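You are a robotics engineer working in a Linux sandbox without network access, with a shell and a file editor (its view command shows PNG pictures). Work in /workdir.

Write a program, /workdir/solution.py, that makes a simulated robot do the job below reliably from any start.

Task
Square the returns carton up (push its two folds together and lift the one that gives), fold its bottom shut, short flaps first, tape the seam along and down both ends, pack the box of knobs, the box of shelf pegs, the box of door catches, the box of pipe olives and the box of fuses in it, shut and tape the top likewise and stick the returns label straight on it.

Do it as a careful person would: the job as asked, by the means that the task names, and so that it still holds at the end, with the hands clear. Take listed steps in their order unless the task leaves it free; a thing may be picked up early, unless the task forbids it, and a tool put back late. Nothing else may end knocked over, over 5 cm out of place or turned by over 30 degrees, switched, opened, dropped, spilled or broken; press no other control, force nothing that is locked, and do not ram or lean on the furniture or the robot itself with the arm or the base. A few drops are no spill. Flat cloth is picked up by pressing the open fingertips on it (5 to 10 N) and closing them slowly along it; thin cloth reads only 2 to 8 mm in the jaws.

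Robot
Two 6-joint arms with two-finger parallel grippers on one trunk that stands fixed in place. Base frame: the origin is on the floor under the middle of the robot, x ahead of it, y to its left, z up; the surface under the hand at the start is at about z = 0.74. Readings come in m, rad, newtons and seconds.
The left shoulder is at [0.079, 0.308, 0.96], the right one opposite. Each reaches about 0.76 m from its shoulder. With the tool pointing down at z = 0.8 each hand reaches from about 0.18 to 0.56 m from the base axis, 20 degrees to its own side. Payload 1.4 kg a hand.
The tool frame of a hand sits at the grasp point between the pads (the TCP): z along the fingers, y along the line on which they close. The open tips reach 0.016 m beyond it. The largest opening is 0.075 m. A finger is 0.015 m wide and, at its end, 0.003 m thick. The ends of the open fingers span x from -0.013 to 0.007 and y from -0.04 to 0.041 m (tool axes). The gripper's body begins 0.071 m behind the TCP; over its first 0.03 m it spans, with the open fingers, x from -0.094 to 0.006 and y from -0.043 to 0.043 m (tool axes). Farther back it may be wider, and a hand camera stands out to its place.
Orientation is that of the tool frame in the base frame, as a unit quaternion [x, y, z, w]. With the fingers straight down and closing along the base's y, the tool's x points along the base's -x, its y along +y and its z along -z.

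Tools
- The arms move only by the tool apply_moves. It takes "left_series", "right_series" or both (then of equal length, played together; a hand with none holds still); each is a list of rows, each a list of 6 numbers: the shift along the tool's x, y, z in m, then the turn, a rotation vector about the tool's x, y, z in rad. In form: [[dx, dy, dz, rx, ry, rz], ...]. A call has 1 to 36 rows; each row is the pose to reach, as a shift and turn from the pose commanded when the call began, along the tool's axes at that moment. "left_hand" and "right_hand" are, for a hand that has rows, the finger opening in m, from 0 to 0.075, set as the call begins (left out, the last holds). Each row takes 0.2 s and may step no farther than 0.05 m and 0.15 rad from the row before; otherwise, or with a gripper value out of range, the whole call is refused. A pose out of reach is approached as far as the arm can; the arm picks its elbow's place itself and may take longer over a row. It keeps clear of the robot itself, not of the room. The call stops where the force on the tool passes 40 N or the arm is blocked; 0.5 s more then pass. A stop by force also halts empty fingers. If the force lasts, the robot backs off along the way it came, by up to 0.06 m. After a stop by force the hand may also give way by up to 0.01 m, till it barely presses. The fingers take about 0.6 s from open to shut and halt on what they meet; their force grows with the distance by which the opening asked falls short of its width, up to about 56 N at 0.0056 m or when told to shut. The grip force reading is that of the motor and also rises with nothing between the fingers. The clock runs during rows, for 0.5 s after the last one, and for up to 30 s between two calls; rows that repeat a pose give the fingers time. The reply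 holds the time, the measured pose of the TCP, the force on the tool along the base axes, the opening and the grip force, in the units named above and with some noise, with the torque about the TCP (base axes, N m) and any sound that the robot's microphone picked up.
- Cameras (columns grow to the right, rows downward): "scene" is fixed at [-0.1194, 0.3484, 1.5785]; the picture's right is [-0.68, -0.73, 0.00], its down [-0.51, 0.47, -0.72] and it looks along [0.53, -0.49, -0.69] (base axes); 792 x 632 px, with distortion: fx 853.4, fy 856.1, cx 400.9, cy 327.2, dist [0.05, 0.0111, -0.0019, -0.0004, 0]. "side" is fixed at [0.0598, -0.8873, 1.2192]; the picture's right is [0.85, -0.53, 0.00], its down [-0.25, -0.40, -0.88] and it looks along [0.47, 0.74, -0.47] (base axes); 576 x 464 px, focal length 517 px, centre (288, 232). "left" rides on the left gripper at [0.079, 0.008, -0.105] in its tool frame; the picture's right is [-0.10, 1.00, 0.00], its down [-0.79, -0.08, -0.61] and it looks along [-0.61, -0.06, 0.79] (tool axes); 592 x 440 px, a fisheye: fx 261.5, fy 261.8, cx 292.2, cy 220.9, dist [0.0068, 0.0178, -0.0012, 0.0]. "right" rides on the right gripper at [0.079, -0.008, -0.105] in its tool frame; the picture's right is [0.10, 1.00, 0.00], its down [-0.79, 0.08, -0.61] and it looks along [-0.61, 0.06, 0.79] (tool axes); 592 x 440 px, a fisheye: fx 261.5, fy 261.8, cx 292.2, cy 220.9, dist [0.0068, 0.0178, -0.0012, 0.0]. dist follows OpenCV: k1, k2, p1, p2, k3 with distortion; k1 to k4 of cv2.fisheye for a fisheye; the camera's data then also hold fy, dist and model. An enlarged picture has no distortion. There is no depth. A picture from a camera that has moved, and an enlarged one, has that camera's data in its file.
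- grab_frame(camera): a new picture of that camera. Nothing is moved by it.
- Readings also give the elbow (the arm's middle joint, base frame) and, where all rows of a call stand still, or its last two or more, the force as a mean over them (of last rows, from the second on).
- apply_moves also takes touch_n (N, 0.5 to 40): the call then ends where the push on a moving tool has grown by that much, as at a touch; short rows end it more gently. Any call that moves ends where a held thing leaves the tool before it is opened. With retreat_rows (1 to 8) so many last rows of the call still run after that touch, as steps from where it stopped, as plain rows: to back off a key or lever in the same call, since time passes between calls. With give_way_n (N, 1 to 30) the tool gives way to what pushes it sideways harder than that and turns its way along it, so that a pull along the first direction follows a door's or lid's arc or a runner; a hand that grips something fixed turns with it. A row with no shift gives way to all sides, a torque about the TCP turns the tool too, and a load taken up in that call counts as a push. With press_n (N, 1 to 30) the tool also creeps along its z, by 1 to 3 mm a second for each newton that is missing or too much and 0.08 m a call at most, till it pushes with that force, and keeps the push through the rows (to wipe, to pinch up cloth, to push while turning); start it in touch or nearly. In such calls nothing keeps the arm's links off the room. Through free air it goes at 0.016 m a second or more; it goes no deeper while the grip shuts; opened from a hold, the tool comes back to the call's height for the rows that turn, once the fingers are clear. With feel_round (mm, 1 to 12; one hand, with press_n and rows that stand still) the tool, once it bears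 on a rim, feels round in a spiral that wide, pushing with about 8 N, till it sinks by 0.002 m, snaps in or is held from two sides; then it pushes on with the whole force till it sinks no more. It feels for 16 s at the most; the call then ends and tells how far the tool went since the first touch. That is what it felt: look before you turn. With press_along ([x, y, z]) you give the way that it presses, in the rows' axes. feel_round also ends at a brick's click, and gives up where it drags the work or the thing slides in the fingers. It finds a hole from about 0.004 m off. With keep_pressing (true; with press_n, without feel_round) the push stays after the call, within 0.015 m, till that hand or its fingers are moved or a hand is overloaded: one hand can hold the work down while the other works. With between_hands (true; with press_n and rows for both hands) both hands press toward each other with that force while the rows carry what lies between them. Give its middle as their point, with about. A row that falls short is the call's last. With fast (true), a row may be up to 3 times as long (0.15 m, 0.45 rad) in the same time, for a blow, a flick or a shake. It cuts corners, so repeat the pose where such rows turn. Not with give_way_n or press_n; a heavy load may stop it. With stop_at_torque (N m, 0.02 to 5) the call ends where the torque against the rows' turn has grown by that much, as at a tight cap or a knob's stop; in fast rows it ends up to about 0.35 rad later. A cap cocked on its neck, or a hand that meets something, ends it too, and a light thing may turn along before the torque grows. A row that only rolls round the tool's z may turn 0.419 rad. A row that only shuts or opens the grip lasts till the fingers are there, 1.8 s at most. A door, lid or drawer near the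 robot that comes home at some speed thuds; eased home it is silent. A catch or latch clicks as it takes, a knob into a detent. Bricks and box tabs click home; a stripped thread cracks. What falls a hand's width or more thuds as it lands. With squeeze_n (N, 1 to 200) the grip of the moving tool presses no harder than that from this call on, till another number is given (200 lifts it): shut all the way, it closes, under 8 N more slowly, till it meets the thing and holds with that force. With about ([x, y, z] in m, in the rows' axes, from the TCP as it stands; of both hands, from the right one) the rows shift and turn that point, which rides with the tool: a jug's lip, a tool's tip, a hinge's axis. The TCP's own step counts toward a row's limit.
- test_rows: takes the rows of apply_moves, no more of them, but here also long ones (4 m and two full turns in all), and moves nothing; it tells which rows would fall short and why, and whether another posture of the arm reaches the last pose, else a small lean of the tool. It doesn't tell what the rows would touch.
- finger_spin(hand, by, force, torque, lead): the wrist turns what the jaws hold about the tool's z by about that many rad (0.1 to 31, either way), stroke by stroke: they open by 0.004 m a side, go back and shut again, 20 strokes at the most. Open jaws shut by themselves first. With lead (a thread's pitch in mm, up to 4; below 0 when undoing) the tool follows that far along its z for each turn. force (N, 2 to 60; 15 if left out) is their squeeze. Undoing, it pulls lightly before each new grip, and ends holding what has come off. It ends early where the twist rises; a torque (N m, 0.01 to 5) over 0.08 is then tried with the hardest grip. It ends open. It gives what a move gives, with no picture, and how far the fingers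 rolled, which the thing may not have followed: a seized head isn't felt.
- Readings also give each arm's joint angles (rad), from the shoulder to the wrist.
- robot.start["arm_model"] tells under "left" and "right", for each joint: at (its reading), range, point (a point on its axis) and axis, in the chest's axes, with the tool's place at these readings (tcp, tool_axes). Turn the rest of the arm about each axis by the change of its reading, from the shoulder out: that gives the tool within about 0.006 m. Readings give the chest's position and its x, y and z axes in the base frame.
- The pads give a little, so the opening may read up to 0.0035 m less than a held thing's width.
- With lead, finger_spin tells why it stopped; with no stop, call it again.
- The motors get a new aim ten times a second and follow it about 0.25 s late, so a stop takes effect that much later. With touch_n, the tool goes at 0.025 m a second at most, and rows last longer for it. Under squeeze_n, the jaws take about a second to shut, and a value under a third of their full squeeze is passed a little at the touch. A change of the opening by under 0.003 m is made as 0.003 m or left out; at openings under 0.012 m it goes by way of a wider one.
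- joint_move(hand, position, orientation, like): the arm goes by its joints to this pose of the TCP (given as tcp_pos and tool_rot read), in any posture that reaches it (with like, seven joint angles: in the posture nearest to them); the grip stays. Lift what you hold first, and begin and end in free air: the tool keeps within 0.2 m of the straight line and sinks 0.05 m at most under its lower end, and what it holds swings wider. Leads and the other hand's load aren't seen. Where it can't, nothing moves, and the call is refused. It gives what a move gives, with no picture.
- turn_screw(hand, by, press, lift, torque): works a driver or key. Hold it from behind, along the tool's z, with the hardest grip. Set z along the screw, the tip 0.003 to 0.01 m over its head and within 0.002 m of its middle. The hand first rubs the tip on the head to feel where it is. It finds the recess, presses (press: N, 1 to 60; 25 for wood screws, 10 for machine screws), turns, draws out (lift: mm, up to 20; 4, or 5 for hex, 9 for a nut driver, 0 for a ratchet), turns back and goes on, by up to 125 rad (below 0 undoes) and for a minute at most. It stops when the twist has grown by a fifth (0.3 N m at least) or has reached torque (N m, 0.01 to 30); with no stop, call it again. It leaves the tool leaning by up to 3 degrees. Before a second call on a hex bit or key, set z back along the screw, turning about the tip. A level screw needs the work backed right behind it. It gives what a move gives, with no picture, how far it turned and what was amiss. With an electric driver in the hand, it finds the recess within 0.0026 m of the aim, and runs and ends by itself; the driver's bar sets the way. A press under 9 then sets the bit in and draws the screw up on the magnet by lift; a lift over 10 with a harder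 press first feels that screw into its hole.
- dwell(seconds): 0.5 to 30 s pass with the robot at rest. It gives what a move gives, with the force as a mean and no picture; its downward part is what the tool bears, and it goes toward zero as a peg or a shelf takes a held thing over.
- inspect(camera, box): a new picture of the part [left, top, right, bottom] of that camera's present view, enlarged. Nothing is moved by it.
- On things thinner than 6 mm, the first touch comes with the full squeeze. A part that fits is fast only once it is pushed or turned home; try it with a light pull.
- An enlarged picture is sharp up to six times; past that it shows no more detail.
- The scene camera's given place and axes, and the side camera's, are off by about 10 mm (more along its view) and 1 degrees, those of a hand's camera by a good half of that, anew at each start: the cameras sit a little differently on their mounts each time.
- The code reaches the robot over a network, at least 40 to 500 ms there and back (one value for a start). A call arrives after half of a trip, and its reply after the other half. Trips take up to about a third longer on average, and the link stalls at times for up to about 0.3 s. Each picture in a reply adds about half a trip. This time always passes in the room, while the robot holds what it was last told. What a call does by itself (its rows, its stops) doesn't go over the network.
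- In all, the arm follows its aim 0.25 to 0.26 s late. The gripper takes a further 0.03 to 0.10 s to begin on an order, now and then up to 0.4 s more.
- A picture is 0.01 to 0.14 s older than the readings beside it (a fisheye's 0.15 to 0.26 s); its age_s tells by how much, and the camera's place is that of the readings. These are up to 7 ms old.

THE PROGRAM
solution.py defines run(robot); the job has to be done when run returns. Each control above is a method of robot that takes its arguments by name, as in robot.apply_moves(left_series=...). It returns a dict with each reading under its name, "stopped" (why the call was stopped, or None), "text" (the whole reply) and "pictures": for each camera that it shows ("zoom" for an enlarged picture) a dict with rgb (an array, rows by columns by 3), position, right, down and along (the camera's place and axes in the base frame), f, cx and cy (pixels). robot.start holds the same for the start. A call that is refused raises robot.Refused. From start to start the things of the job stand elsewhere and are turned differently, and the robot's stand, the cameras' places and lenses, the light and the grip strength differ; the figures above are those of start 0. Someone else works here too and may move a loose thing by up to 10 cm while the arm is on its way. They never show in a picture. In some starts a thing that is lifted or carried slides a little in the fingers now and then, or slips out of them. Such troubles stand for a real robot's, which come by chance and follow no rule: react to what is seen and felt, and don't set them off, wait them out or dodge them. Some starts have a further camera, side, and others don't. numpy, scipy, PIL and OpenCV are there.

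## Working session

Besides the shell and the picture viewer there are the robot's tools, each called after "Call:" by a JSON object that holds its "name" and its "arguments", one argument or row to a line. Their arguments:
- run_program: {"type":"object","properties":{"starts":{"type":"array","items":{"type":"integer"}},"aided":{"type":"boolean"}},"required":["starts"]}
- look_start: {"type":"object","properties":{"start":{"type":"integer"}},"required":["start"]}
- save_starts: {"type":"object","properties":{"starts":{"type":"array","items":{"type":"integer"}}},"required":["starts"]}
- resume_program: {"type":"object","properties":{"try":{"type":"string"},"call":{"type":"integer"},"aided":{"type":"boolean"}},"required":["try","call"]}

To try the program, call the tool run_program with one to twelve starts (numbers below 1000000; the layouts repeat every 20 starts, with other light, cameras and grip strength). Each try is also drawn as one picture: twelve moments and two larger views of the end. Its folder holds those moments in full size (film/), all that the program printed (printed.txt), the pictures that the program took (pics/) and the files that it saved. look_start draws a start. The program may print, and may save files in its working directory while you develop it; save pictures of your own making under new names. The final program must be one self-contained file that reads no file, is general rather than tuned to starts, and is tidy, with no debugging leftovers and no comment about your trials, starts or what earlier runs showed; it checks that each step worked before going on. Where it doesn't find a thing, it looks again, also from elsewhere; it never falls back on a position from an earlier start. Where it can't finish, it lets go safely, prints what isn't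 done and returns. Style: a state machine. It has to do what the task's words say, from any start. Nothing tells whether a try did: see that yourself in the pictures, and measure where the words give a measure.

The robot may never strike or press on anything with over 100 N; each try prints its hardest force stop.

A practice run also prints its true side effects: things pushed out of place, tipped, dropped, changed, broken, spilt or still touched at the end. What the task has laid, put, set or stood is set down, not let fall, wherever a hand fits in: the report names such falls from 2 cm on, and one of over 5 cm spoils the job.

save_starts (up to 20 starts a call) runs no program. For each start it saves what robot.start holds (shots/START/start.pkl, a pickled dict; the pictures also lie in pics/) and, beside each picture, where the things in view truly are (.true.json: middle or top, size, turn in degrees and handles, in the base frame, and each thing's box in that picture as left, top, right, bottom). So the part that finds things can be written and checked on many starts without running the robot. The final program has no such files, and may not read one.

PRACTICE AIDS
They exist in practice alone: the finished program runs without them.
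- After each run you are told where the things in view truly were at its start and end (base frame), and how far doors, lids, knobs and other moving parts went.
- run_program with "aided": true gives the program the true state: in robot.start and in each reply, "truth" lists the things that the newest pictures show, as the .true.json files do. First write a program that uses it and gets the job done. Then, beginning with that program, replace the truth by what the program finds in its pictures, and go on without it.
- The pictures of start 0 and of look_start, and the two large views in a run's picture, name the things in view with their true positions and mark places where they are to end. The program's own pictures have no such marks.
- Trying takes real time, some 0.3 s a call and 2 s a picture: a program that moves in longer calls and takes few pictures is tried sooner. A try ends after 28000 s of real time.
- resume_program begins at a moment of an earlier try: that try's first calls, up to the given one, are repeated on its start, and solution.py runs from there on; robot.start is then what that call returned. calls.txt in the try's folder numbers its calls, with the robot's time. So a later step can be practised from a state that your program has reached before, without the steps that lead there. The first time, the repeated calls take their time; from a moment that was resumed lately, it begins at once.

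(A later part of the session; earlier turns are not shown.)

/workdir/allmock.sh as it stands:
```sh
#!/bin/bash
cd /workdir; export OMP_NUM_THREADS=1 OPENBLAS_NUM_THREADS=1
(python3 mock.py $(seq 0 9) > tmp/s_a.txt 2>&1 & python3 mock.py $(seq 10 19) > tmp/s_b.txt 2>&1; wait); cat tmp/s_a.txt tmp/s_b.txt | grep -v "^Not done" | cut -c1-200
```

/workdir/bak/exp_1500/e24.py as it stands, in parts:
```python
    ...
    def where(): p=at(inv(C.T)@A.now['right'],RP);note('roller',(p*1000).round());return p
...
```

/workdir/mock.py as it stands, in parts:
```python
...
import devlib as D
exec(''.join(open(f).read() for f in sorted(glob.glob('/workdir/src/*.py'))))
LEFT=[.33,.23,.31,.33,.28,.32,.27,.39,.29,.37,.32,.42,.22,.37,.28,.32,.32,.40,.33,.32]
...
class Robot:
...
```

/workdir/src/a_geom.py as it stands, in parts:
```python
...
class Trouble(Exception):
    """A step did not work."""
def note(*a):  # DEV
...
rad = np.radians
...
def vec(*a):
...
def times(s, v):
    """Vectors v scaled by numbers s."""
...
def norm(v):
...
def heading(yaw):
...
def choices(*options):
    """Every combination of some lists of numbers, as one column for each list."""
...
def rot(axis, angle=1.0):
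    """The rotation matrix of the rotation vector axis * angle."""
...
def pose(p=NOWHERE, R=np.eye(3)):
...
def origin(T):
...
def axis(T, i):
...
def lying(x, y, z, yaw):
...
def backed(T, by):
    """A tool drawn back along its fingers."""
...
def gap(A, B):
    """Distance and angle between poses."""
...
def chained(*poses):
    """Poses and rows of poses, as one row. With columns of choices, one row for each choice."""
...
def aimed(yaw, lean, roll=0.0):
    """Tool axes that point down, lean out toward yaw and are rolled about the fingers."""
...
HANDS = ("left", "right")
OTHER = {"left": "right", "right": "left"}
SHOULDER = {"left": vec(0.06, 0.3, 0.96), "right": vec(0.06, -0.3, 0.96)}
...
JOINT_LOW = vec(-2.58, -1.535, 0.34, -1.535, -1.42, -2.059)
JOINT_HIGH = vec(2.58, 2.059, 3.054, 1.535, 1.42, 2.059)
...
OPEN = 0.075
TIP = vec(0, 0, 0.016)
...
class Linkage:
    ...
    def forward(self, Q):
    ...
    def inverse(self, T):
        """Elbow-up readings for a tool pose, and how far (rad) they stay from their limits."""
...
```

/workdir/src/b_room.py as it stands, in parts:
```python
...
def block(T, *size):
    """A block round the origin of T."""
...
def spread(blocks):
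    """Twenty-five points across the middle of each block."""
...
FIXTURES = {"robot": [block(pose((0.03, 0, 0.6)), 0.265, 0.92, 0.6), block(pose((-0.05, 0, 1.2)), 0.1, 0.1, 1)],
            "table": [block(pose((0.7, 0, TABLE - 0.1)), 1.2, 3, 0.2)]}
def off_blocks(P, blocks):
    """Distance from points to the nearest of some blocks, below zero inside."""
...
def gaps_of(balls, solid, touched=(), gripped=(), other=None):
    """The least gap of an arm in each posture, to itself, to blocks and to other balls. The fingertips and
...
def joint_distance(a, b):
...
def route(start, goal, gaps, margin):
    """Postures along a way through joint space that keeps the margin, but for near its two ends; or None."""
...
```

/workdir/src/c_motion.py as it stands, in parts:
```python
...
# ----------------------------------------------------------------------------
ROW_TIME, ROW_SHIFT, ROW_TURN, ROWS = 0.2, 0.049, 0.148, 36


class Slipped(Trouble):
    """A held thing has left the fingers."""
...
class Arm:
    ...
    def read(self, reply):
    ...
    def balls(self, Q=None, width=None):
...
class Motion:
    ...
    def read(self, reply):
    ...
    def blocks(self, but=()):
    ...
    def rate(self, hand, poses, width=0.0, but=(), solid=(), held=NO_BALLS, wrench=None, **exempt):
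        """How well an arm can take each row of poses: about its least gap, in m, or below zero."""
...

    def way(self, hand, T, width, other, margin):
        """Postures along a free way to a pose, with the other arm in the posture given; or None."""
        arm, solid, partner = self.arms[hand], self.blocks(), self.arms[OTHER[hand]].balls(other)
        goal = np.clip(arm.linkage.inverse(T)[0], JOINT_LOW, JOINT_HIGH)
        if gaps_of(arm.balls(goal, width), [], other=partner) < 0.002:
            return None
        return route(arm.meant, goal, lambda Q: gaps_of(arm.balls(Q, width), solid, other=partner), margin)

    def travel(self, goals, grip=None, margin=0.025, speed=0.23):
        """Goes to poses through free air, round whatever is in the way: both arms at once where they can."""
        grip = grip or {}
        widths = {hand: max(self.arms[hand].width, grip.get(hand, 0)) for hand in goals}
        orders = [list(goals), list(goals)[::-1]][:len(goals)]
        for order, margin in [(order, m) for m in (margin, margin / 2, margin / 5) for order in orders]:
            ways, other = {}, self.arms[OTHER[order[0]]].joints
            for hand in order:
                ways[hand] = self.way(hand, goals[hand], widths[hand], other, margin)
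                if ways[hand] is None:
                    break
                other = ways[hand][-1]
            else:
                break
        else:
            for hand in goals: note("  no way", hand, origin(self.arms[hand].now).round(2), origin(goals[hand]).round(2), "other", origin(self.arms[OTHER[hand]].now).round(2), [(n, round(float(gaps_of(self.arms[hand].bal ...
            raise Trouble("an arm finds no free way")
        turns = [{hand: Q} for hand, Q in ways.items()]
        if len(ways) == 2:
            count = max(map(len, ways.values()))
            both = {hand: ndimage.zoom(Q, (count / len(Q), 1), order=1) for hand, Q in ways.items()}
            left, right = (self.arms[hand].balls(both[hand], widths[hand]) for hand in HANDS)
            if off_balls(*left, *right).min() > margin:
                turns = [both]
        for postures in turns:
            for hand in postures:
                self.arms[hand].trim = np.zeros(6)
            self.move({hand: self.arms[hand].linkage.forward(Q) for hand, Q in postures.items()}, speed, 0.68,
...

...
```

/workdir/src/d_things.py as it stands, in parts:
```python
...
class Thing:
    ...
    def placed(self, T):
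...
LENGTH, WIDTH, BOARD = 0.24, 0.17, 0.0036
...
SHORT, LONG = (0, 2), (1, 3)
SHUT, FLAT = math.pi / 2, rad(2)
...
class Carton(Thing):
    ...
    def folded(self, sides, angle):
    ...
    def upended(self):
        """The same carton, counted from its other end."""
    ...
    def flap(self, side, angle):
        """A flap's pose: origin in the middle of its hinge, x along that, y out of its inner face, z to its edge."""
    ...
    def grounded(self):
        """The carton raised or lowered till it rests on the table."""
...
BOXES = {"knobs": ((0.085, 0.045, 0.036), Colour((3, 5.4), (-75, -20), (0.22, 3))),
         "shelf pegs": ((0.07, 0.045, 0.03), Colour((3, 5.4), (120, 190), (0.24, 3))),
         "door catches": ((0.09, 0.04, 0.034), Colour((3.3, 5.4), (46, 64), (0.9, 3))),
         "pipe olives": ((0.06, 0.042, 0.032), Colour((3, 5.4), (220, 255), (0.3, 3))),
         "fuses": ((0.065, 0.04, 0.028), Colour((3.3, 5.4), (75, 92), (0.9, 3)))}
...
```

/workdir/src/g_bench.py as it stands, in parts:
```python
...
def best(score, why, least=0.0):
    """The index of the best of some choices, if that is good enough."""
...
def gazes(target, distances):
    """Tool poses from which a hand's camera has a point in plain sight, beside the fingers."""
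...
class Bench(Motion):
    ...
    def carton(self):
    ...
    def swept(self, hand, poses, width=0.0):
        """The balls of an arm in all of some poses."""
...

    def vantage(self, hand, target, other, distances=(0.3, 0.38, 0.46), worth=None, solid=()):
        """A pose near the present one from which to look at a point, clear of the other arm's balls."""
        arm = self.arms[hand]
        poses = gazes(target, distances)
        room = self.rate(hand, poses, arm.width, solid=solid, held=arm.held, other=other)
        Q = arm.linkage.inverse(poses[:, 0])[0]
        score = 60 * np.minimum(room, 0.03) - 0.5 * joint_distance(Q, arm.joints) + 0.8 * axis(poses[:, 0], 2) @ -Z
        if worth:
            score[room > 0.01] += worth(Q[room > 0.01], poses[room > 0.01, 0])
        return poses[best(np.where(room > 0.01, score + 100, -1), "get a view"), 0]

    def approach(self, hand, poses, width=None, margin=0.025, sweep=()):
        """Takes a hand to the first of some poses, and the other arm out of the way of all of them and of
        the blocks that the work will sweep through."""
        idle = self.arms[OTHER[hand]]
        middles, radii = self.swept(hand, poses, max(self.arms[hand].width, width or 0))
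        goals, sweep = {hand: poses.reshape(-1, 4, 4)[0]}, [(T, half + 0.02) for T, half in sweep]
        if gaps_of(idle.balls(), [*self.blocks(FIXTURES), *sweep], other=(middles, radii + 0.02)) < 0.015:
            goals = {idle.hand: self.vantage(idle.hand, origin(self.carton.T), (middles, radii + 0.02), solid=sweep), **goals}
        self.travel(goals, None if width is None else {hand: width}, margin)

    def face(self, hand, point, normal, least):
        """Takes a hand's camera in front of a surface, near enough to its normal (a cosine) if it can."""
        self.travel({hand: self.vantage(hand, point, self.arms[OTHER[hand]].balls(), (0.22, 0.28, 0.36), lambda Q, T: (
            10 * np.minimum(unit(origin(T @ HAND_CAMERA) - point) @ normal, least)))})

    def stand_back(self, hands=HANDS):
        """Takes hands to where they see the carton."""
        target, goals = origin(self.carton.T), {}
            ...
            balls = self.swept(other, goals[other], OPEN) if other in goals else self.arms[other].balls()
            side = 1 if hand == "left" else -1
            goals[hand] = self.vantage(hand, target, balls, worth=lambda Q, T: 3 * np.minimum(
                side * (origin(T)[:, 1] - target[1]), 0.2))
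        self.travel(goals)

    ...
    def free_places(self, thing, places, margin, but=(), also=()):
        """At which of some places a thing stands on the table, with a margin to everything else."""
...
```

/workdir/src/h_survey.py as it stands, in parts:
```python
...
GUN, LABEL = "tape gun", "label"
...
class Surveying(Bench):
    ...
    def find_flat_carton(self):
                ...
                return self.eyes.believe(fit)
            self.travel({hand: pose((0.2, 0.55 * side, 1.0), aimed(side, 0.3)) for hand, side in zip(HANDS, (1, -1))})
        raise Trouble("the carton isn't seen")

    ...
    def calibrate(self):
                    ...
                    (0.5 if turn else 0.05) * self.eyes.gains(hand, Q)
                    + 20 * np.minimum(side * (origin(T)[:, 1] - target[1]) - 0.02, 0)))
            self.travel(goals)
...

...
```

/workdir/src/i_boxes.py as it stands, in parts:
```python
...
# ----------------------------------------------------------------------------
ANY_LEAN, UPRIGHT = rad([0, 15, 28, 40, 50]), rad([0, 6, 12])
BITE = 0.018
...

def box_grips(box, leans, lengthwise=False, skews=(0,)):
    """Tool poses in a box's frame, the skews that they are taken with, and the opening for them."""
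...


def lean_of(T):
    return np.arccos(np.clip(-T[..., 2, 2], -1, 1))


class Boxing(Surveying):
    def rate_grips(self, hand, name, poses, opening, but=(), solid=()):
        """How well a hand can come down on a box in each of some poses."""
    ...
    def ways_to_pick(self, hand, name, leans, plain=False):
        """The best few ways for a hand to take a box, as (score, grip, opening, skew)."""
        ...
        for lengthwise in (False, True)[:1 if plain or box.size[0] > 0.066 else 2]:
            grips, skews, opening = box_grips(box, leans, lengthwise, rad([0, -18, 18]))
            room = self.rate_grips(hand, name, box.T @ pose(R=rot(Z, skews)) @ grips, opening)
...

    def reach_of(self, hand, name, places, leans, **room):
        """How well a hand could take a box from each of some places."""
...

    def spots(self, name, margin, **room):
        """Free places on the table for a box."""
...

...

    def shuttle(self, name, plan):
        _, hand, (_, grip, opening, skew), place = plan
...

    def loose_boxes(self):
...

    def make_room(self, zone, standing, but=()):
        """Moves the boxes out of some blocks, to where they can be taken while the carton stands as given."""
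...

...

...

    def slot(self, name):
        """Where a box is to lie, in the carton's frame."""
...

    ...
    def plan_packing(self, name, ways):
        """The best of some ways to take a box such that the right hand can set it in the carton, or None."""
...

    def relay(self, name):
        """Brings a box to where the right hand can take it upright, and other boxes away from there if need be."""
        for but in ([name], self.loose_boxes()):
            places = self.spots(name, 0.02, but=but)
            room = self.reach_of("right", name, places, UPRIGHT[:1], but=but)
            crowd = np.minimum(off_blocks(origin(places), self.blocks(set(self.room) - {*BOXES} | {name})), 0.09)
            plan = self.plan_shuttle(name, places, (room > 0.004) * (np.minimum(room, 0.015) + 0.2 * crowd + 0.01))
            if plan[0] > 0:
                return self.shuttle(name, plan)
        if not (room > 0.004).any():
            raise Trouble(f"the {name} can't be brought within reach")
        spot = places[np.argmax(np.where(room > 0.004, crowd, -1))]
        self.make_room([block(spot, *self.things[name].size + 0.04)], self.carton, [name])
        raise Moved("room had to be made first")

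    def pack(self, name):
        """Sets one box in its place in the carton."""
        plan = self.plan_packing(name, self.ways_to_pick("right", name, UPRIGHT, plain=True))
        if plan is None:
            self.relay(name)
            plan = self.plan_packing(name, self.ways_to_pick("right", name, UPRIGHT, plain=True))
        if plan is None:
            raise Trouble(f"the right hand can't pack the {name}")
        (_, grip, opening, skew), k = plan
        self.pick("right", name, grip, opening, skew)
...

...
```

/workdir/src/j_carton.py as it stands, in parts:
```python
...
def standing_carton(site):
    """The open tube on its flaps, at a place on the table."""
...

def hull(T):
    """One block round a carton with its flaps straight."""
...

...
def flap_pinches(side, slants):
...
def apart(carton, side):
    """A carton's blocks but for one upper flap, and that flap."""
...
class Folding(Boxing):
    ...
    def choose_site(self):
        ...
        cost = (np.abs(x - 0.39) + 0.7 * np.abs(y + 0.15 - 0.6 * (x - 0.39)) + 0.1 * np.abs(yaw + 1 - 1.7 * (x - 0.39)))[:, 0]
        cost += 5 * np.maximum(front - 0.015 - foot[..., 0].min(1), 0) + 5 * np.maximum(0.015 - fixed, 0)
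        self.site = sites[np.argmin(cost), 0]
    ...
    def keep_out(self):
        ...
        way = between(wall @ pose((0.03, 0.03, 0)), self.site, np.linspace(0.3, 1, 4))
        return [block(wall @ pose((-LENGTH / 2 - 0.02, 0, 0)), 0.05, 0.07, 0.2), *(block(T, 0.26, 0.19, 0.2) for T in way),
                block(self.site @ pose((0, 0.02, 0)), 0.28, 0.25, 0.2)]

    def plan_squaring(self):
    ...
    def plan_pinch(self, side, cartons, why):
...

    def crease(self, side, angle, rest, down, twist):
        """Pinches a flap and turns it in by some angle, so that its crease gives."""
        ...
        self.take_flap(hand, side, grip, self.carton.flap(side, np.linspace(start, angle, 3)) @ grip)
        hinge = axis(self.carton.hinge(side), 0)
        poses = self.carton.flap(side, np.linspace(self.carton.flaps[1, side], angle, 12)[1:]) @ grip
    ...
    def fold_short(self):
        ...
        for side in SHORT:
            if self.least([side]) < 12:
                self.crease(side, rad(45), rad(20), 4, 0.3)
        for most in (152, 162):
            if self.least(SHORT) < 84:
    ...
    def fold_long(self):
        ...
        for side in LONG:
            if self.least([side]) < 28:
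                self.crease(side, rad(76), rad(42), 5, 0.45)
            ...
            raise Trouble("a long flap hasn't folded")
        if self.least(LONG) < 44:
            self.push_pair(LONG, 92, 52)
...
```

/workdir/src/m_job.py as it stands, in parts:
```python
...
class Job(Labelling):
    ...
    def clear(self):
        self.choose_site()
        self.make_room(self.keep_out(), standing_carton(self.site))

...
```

View /workdir/tmp/a.png

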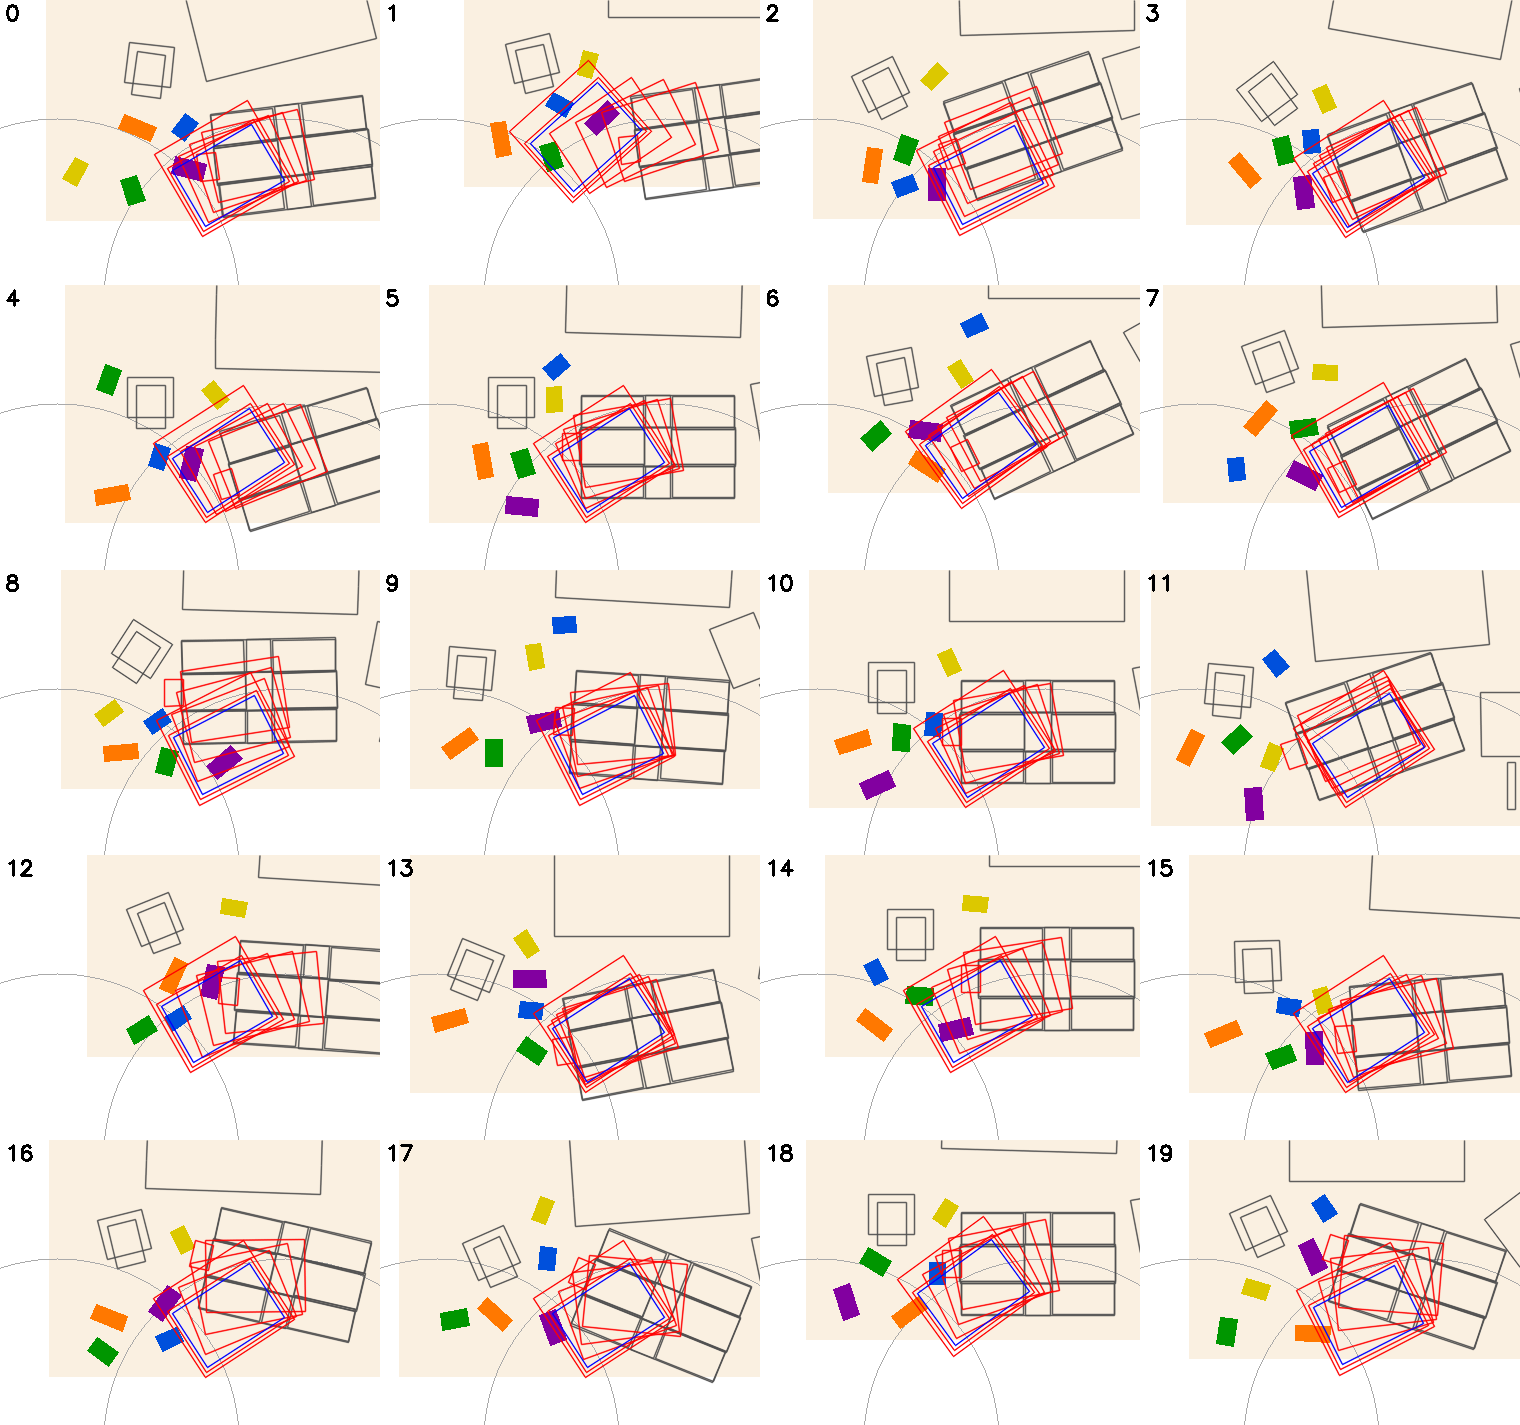

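```bash
cd /workdir && cp -r src bak/src_1600 && python3 - <<'E'
def sub(f,a,b,n=1):
    s=open(f).read(); assert a in s,(f,a); open(f,'w').write(s.replace(a,b) if n==0 else s.replace(a,b,n))
def cut(f,a,b,new):
    s=open(f).read(); i=s.index(a); k=s.index(b,i) if b else len(s); open(f,'w').write(s[:i]+new+s[k:])
cut('src/c_motion.py','    def way(self','        turns = [{hand: Q}','''    def way(self, hand, T, width, other, margin):
        """Postures along a free way to a pose, with the other arm in the posture given, if any; or None."""
        arm, solid = self.arms[hand], self.blocks()
        partner = None if other is None else self.arms[OTHER[hand]].balls(other)
        goal = np.clip(arm.linkage.inverse(T)[0], JOINT_LOW, JOINT_HIGH)
        if gaps_of(arm.balls(goal, width), [], other=partner) < 0.002:
            return None
        return route(arm.meant, goal, lambda Q: gaps_of(arm.balls(Q, width), solid, other=partner), margin)

    def ways(self, goals, widths, margin):
        """A free way for each hand, if they go one after the other; or None."""
        orders = [list(goals), list(goals)[::-1]][:len(goals)]
        for order, margin in [(order, m) for m in (margin, margin / 2, margin / 5) for order in orders]:
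            ways, other = {}, self.arms[OTHER[order[0]]].joints
            for hand in order:
                ways[hand] = self.way(hand, goals[hand], widths[hand], other, margin)
                if ways[hand] is None:
                    break
                other = ways[hand][-1]
            else:
                return ways
        for hand in goals: note("  no way", hand, origin(self.arms[hand].now).round(2), origin(goals[hand]).round(2), "other", origin(self.arms[OTHER[hand]].now).round(2), [(n, round(float(gaps_of(self.arms[hand].balls(Q, widths[hand]), b)), 3)) for Q in (self.arms[hand].meant, self.arms[hand].linkage.inverse(goals[hand])[0]) for n, b in self.room.items() if gaps_of(self.arms[hand].balls(Q, widths[hand]), b) < 0.01], [round(float(gaps_of(self.arms[hand].balls(Q, widths[hand]), [], other=self.arms[OTHER[hand]].balls())), 3) for Q in (self.arms[hand].meant, self.arms[hand].linkage.inverse(goals[hand])[0])])  # DEV
        return None

    def travel(self, goals, grip=None, margin=0.025, speed=0.23):
        """Goes to poses through free air, round whatever is in the way: both arms at once where they can."""
        grip = grip or {}
        widths = {hand: max(self.arms[hand].width, grip.get(hand, 0)) for hand in goals}
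        ways = self.ways(goals, widths, margin)
        if ways is None and len(goals) == 2 and goals is not PARKED:
            self.travel(PARKED)
            ways = self.ways(goals, widths, margin)
        if ways is None:
            raise Trouble("an arm finds no free way")
''')
sub('src/c_motion.py','''ROWS = 0.2, 0.049, 0.148, 36
''','''ROWS = 0.2, 0.049, 0.148, 36
SIDE = {"left": 1, "right": -1}
PARKED = {hand: pose((0.27, 0.5 * side, 1.0), aimed(0.75 * side, 0.35)) for hand, side in SIDE.items()}
''')
cut('src/g_bench.py','    def vantage(','    def face(','''    def vantage(self, hand, target, other, distances=(0.3, 0.38, 0.46), worth=None, solid=()):
        """A pose near the present one from which to look at a point, clear of the other arm's balls.
        Where there is none, the hand's parking pose."""
        arm = self.arms[hand]
        poses = gazes(target, distances)
        room = self.rate(hand, poses, arm.width, solid=solid, held=arm.held, other=other)
        poses, room = poses[room > 0.01, 0], room[room > 0.01]
        if not len(poses):
            return PARKED[hand]
        Q = arm.linkage.inverse(poses)[0]
        score = 60 * np.minimum(room, 0.03) - 0.5 * joint_distance(Q, arm.joints) + 0.8 * axis(poses, 2) @ -Z
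        score += 3 * np.minimum(SIDE[hand] * (origin(poses)[:, 1] - target[1]), 0.2)
        return poses[np.argmax(score + (worth(Q, poses) if worth else 0))]

    def approach(self, hand, poses, width=None, margin=0.025, sweep=()):
        """Takes a hand to the first of some poses. Before that, the other arm gets out of the way of all
        of them, and of the blocks that the work will sweep through."""
        arm, idle, poses = self.arms[hand], self.arms[OTHER[hand]], poses.reshape(-1, 4, 4)
        widest, sweep = max(arm.width, width or 0), [(T, half + 0.02) for T, half in sweep]
        way = self.way(hand, poses[0], widest, None, margin / 2)
        middles, radii = self.swept(hand, poses if way is None else chained(arm.linkage.forward(way[::-3]), poses), widest)
        if gaps_of(idle.balls(), [*self.blocks(FIXTURES), *sweep], other=(middles, radii + 0.015)) < 0.01:
            aside = self.vantage(idle.hand, origin(self.carton.T), (middles, radii + 0.02), solid=sweep)
            blocked = self.ways({idle.hand: aside}, {idle.hand: idle.width}, margin) is None
            self.travel(PARKED if blocked else {idle.hand: aside})
        self.travel({hand: poses[0]}, None if width is None else {hand: width}, margin)

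''')
cut('src/g_bench.py','            side = 1 if hand == "left" else -1\n            goals[hand] = self.vantage(hand, target, balls','        self.travel(goals)','            goals[hand] = self.vantage(hand, target, balls)\n')
sub('src/h_survey.py','''                side = 1 if hand == "left" else -1
                target = origin(self.carton.T) + 0.05 * side * Y''','''                target = origin(self.carton.T) + 0.05 * SIDE[hand] * Y''')
sub('src/h_survey.py','20 * np.minimum(side * (origin','20 * np.minimum(SIDE[hand] * (origin')
sub('src/h_survey.py','self.travel({hand: pose((0.2, 0.55 * side, 1.0), aimed(side, 0.3)) for hand, side in zip(HANDS, (1, -1))})','self.travel(PARKED)')

cut('src/i_boxes.py','    def spots(','    def shuttle(','''    def spots(self, name, margin, but, also=()):
        """Free places on the table for a box."""
        box, ((front, _), (right, left)) = self.things[name], self.table
        x, y, yaw = choices(np.arange(front + 0.03, 0.7, 0.02), np.arange(max(right, -0.6), left, 0.02), rad(np.arange(0, 180, 30)))
        places = lying(x, y, origin(box.T)[2], yaw)[:, 0]
        gun = [(T, half + 0.04) for T, half in self.room[GUN]]
        places = places[self.free_places(box, places, margin, but, [*also, *gun])]
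        return np.random.default_rng(0).permutation(places)[:900]

    def ranks(self, name, places, **room):
        """For a box at each of some places: 3 if the right hand can take it upright, 2 if it can by leaning,
        1 if only the left hand can, else 0."""
        ranks = np.zeros(len(places))
        for rank, hand, leans in ((3, "right", UPRIGHT[:2]), (2, "right", ANY_LEAN[1:]), (1, "left", ANY_LEAN)):
            left = np.flatnonzero(ranks == 0)
            ranks[left[self.reach_of(hand, name, places[left], leans, **room) > 0.004]] = rank
        return ranks

    def plan_shuttle(self, name, places, worth):
        """The best way to take a box to one of some places with one hand, as (score, hand, way, place)."""
        places, worth = places[worth > 0], worth[worth > 0] - 0.01 * gap(places[worth > 0], self.things[name].T)[0]
        places, worth = np.concatenate([places, places @ pose(R=rot(Z, math.pi))]), np.tile(worth, 2)
        plans = [(-1, None, None, None)]
        for hand in HANDS * bool(len(places)):
            for way in self.ways_to_pick(hand, name, ANY_LEAN)[:8]:
                room = self.rate_grips(hand, name, (places @ way[1])[:, None], way[2])
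                score = np.where(room > 0.003, way[0] + np.minimum(room, 0.015) + worth + 0.1, -1)
                plans.append((score.max(), hand, way, places[np.argmax(score)]))
        return max(plans, key=lambda plan: plan[0])

''')
cut('src/i_boxes.py','    def make_room(','    def slot(','''    def make_room(self, zone, opened, but=()):
        """Moves the boxes out of some blocks, to where they can be taken while the open carton stands as given."""
        def in_the_way(name):
            later = self.ranks(name, self.things[name].T[None], but=["carton", *BOXES], solid=opened.blocks())
            return off_blocks(spread(self.room[name]), zone).min() < 0.004 or not later[0]

        for _ in range(2 * len(BOXES)):
            waiting = [name for name in self.loose_boxes() if name not in but and in_the_way(name)]
            if not waiting:
                return
            for margin, name in [(margin, name) for margin in (0.028, 0.016) for name in waiting]:
                places = self.spots(name, margin, [name], zone)
                ranks = self.ranks(name, places, but=["carton"], solid=opened.blocks())
                plan = self.plan_shuttle(name, places, 0.01 * ranks)
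                if plan[0] > 0:
                    self.shuttle(name, plan)
                    break
            else:
                raise Trouble(f"there is no way to move the {waiting[0]} aside")

''')
cut('src/i_boxes.py','    def relay(','        (_, grip, opening, skew), k = plan','''    def relay(self, name):
        """Brings a box to where the right hand can take it upright, or at least take it at all."""
        places = self.spots(name, 0.025, [name], [(T, half + 0.02) for T, half in self.room["carton"]])
        ranks = self.ranks(name, places)
        near = norm(origin(places) - SHOULDER["right"])
        within_reach = bool(self.ways_to_pick("right", name, ANY_LEAN))
        plan = self.plan_shuttle(name, places, (ranks > 1 + within_reach) * (0.03 * ranks - 0.05 * np.abs(near - 0.46)))
        if plan[0] < 0:
            raise Trouble(f"the {name} can't be brought within reach")
        self.shuttle(name, plan)

    def pack(self, name):
        """Sets one box in its place in the carton."""
        for relays in range(4):
            plan = self.plan_packing(name, self.ways_to_pick("right", name, UPRIGHT, plain=True))
            if plan is not None:
                break
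            if relays == 3:
                raise Trouble(f"the right hand can't pack the {name}")
            self.relay(name)
''')
sub('src/j_carton.py','''def hull(T):''','''def open_carton(site):
    """The carton with its bottom shut, at a place on the table."""
    return Carton(site).folded(range(4), SHUT).upended().placed(site).grounded()


def hull(T):''')
sub('src/m_job.py','standing_carton(self.site)','open_carton(self.site)')
sub('src/j_carton.py','''        return [block(wall @ pose((-LENGTH / 2 - 0.02, 0, 0)), 0.05, 0.07, 0.2), *(block(T, 0.26, 0.19, 0.2) for T in way),
                block(self.site @ pose((0, 0.02, 0)), 0.28, 0.25, 0.2)]''','''        return [block(wall @ pose((-LENGTH / 2 - 0.02, 0, 0)), 0.05, 0.07, 0.2), *(block(T, 0.26, 0.19, 0.2) for T in way),
                block(wall @ pose((LENGTH / 2 + WIDTH + 0.03, -0.05, 0)), 0.1, 0.25, 0.2),
                block(self.site @ pose((0, 0.02, 0)), 0.28, 0.25, 0.2), block(self.site @ pose((0.15, 0, 0)), 0.2, 0.2, 0.2)]''')
sub('src/j_carton.py','front - 0.015 - foot','front - 0.03 - foot')
E
time ./allmock.sh
```

```text
0 While trying to fold the top's long flaps: the arms can't fold a flap.
fold_long > crease > best
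1 While trying to tape the bottom: the arms can't shift the gun.
seal > tape > take_gun > shift_gun > best
2 While trying to make room for the carton: there is no way to move the fuses aside.
clear > make_room
3 While trying to fold the top's long flaps: the arms can't fold a flap.
fold_long > crease > best
4 While trying to tape the bottom: the arms can't shift the gun.
seal > tape > take_gun > shift_gun > best
5 While trying to fold the top's long flaps: the arms can't fold a flap.
fold_long > crease > best
6 While trying to make room for the carton: there is no way to move the pipe olives aside.
clear > make_room
7 While trying to tape the bottom: the arms can't shift the gun.
seal > tape > take_gun > shift_gun > best
8 While trying to fold the top's long flaps: the arms can't fold a flap.
fold_long > crease > best
9 While trying to make room for the carton: there is no way to move the pipe olives aside.
clear > make_room
10 While trying to fold the top's long flaps: the arms can't fold a flap.
fold_long > crease > best
11 While trying to fold the top's long flaps: the arms can't fold a flap.
fold_long > crease > best
12 While trying to tape the bottom: the arms can't shift the gun.
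seal > tape > take_gun > shift_gun > best
13 While trying to fold the top's long flaps: the arms can't fold a flap.
fold_long > crease > best
14 While trying to make room for the carton: there is no way to move the fuses aside.
clear > make_room
15 While trying to fold the top's long flaps: the arms can't fold a flap.
fold_long > crease > best
16 While trying to fold the top's long flaps: the arms can't fold a flap.
fold_long > crease > best
17 While trying to make room for the carton: there is no way to move the fuses aside.
clear > make_room
18 While trying to fold the top's long flaps: the arms can't fold a flap.
fold_long > crease > best
19 While trying to tape the bottom: the arms can't shift the gun.
seal > tape > take_gun > shift_gun > best
real	0m57.977s
user	1m30.702s
sys	0m9.419s
```

```bash
cd /workdir && cat > tmp/dbg.py <<'E'
import sys,os
sys.path.insert(0,'/workdir')
import mock as M
from mock import *
os.chdir('/workdir/tmp/mock/s')
def load(i):
    r=Robot(i);d=pickle.load(open(f'/workdir/tmp/mock/{i}/fail.pkl','rb'));j=revive(d,r);r.job=j;return j
E
cat > tmp/d1.py <<'E'
from dbg import *
j=load(0);c=j.carton
print(origin(c.T),c.flaps)
for side in LONG:
  for hand in HANDS:
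    grips,cost=flap_pinches(side,np.arange(-90,91,10))
    rs=[]
    for a in (0,38,76):
        cc=c.folded([side],rad(a));poses=cc.flap(side,rad(a))@grips;solid,flap=apart(cc,side)
        rs.append(j.rate(hand,chained(backed(poses,0.045),poses) if a==0 else poses,0.04 if a==0 else 0,['carton'],solid+j.load(),gripped=flap))
    rs=np.array(rs);k=np.argsort(-rs.min(0))[:3]
    for q in k: print(side,hand,rs[:,q].round(3),origin(grips[q,0]).round(3),axis(grips[q,0],2).round(2),axis(grips[q,0],1).round(2))
for i in (2,6,9,14,17):
    j=load(i)
    for n in BOXES:
        w={h:j.ways_to_pick(h,n,ANY_LEAN) for h in HANDS}
        if not any(w.values()):
            grips,_,op=box_grips(j.things[n],rad([40,50,55,60]));print(i,n,origin(j.things[n].T),[j.rate_grips(h,n,j.things[n].T@grips,op).max().round(3) for h in HANDS])
E
cd tmp && python3 d1.py
```

```text
[ 0.39   -0.15    0.7923] {(1, 0): np.float64(1.5652112731885146), (1, 1): 0.0, (1, 2): np.float64(1.5652112731885146), (1, 3): 0.0, (-1, 0): 1.5707963267948966, (-1, 1): 1.5707963267948966, (-1, 2): 1.5707963267948966, (-1, 3): 1.5707963267948966}
1 left [-0.013 -0.013 -0.019] [0.    0.    0.074] [-0.98  0.   -0.17] [ 0. -1. -0.]
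1 left [ 0.017  0.017 -0.02 ] [0.05  0.    0.074] [-0.94  0.   -0.34] [ 0. -1. -0.]
1 left [-0.008 -0.008 -0.02 ] [0.    0.    0.074] [-0.94  0.   -0.34] [ 0. -1. -0.]
1 right [-0.006 -0.006 -0.033] [-0.05   0.     0.074] [-0.64  0.   -0.77] [0. 1. 0.]
1 right [-0.023 -0.023 -0.033] [-0.05   0.     0.074] [-0.77  0.   -0.64] [0. 1. 0.]
1 right [-0.961  0.01  -0.021] [0.    0.    0.074] [-0.5   0.   -0.87] [0. 1. 0.]
3 left [-0.015  0.025  0.   ] [-0.1    0.     0.074] [ 0.94  0.   -0.34] [0. 1. 0.]
3 left [ 0.002  0.035 -0.018] [-0.1    0.     0.074] [ 0.87  0.   -0.5 ] [0. 1. 0.]
3 left [ 0.011  0.011 -0.019] [-0.05   0.     0.074] [ 0.98  0.   -0.17] [0. 1. 0.]
3 right [-1.281 -1.288 -1.296] [0.05  0.    0.074] [ 1.  0. -0.] [ 0. -1. -0.]
3 right [-0.976 -1.01  -1.305] [0.05  0.    0.074] [ 0.98  0.   -0.17] [ 0. -1. -0.]
3 right [-1.352 -1.334 -1.342] [0.    0.    0.074] [ 1.  0. -0.] [ 0. -1. -0.]
2 fuses [ 0.649 -0.008  0.754] [np.float64(-0.004), np.float64(-3.671)]
6 pipe olives [ 0.744 -0.113  0.756] [np.float64(-3.87), np.float64(-7.155)]
9 pipe olives [ 0.707 -0.035  0.756] [np.float64(-4.114), np.float64(-5.182)]
14 fuses [ 0.723 -0.115  0.754] [np.float64(-6.62), np.float64(-4.55)]
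17 fuses [0.666 0.023 0.754] [np.float64(-0.013), np.float64(-1.566)]
```

```bash
cd /workdir && cat > ed.py <<'E'
def sub(f,a,b,n=1):
    f='/workdir/src/'+f if '/' not in f and f!='mock.py' else f
    s=open(f).read(); assert a in s,(f,a); open(f,'w').write(s.replace(a,b) if n==0 else s.replace(a,b,n))
def cut(f,a,b,new):
    f='/workdir/src/'+f if '/' not in f and f!='mock.py' else f
    s=open(f).read(); i=s.index(a); k=s.index(b,i) if b else len(s); open(f,'w').write(s[:i]+new+s[k:])
E
python3 - <<'E'
from ed import *
cut('i_boxes.py','def box_grips(','def lean_of','''def box_grips(box, leans, lengthwise=False, skews=(0,), stretch=(0,)):
    """Tool poses in a box's frame, the skews that they are taken with, and the opening for them.
    A stretched grip takes the box nearer to its top and to the end that faces the hand."""
    yaw, lean, roll, skew, stretch = choices(vec(0, math.pi) + lengthwise * SHUT, leans, (0, math.pi), skews, stretch)
    keep = (((lean > 0) | (roll == 0)) & ((lean > 0.7) | (stretch == 0)))[:, 0]
    back = stretch * (box.size[int(lengthwise)] / 2 - 0.012)
    p = times(box.size[2] / 2 - BITE + 0.006 * stretch + TIP[2] * np.cos(lean), Z) - times(back, heading(yaw))
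    return pose(p, aimed(yaw, lean, roll))[keep], skew[keep], min(OPEN, box.size[1 - lengthwise] + 0.026)


''')
cut('i_boxes.py','            grips, skews, opening = box_grips(box, leans, lengthwise','            ways +=','''            grips, skews, opening = box_grips(box, leans, lengthwise, rad([0, -12, 12] + [-24, 24] * (not lengthwise)), (0, 0.5, 1))
            room = self.rate_grips(hand, name, box.T @ pose(R=rot(Z, skews)) @ grips, opening)
            cost = lean_of(grips) + 3 * np.abs(skews) + lengthwise + 60 * norm(origin(grips)[..., :2])
            score = np.minimum(room, 0.012) - 0.003 * cost[:, 0]
''')
sub('i_boxes.py','rad([0, 15, 28, 40, 50])','rad([0, 15, 28, 40, 48, 54])')
cut('j_carton.py','    def crease(','        hinge = axis','''    def crease(self, side):
        """Pinches a flap and turns it in, so that its crease gives."""
        start = self.carton.flaps[1, side]
        for angle in rad([[45], [58, 45]][side % 2]):
            score, hand, grip = self.plan_pinch(side, [self.carton.folded([side], a) for a in np.linspace(start, angle, 3)], "crease")
            if score > 0.004:
                break
        best(np.array([score]), "fold a flap")
        rest, (down, twist) = 0.43 * angle, [(4, 0.3), (5, 0.45)][side % 2]
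        self.take_flap(hand, side, grip, self.carton.flap(side, np.linspace(start, angle, 3)) @ grip)
''')
sub('j_carton.py','self.crease(side, rad(45), rad(20), 4, 0.3)','self.crease(side)')
cut('j_carton.py','''            if self.least([side]) < 28:''','''        if self.least(LONG) < 44''','''            if self.least([side]) < 12:
                self.crease(side)
''')
E
./allmock.sh
```

```text
0 While trying to tape the top: the arms can't tape the carton where it stands.
seal > tape > best
1 While trying to tape the bottom: the arms can't shift the gun.
seal > tape > take_gun > shift_gun > best
2 While trying to tape the top: the arms can't tape the carton where it stands.
seal > tape > best
3 While trying to tape the top: the arms can't tape the carton where it stands.
seal > tape > best
4 While trying to tape the bottom: the arms can't shift the gun.
seal > tape > take_gun > shift_gun > best
5 While trying to tape the top: the arms can't tape the carton where it stands.
seal > tape > best
6 While trying to tape the bottom: the arms can't shift the gun.
seal > tape > take_gun > shift_gun > best
7 While trying to tape the bottom: the arms can't shift the gun.
seal > tape > take_gun > shift_gun > best
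8 While trying to tape the top: the arms can't tape the carton where it stands.
seal > tape > best
9 While trying to tape the top: the arms can't tape the carton where it stands.
seal > tape > best
10 While trying to tape the top: the arms can't tape the carton where it stands.
seal > tape > best
11 While trying to tape the top: the arms can't tape the carton where it stands.
seal > tape > best
12 While trying to tape the bottom: the arms can't shift the gun.
seal > tape > take_gun > shift_gun > best
13 While trying to tape the top: the arms can't tape the carton where it stands.
seal > tape > best
14 While trying to tape the bottom: the arms can't shift the gun.
seal > tape > take_gun > shift_gun > best
15 While trying to tape the top: the arms can't tape the carton where it stands.
seal > tape > best
16 While trying to tape the top: the arms can't tape the carton where it stands.
seal > tape > best
17 While trying to make room for the carton: there is no way to move the fuses aside.
clear > make_room
18 The carton is packed, taped and labelled.
19 While trying to tape the bottom: the arms can't shift the gun.
seal > tape > take_gun > shift_gun > best
```

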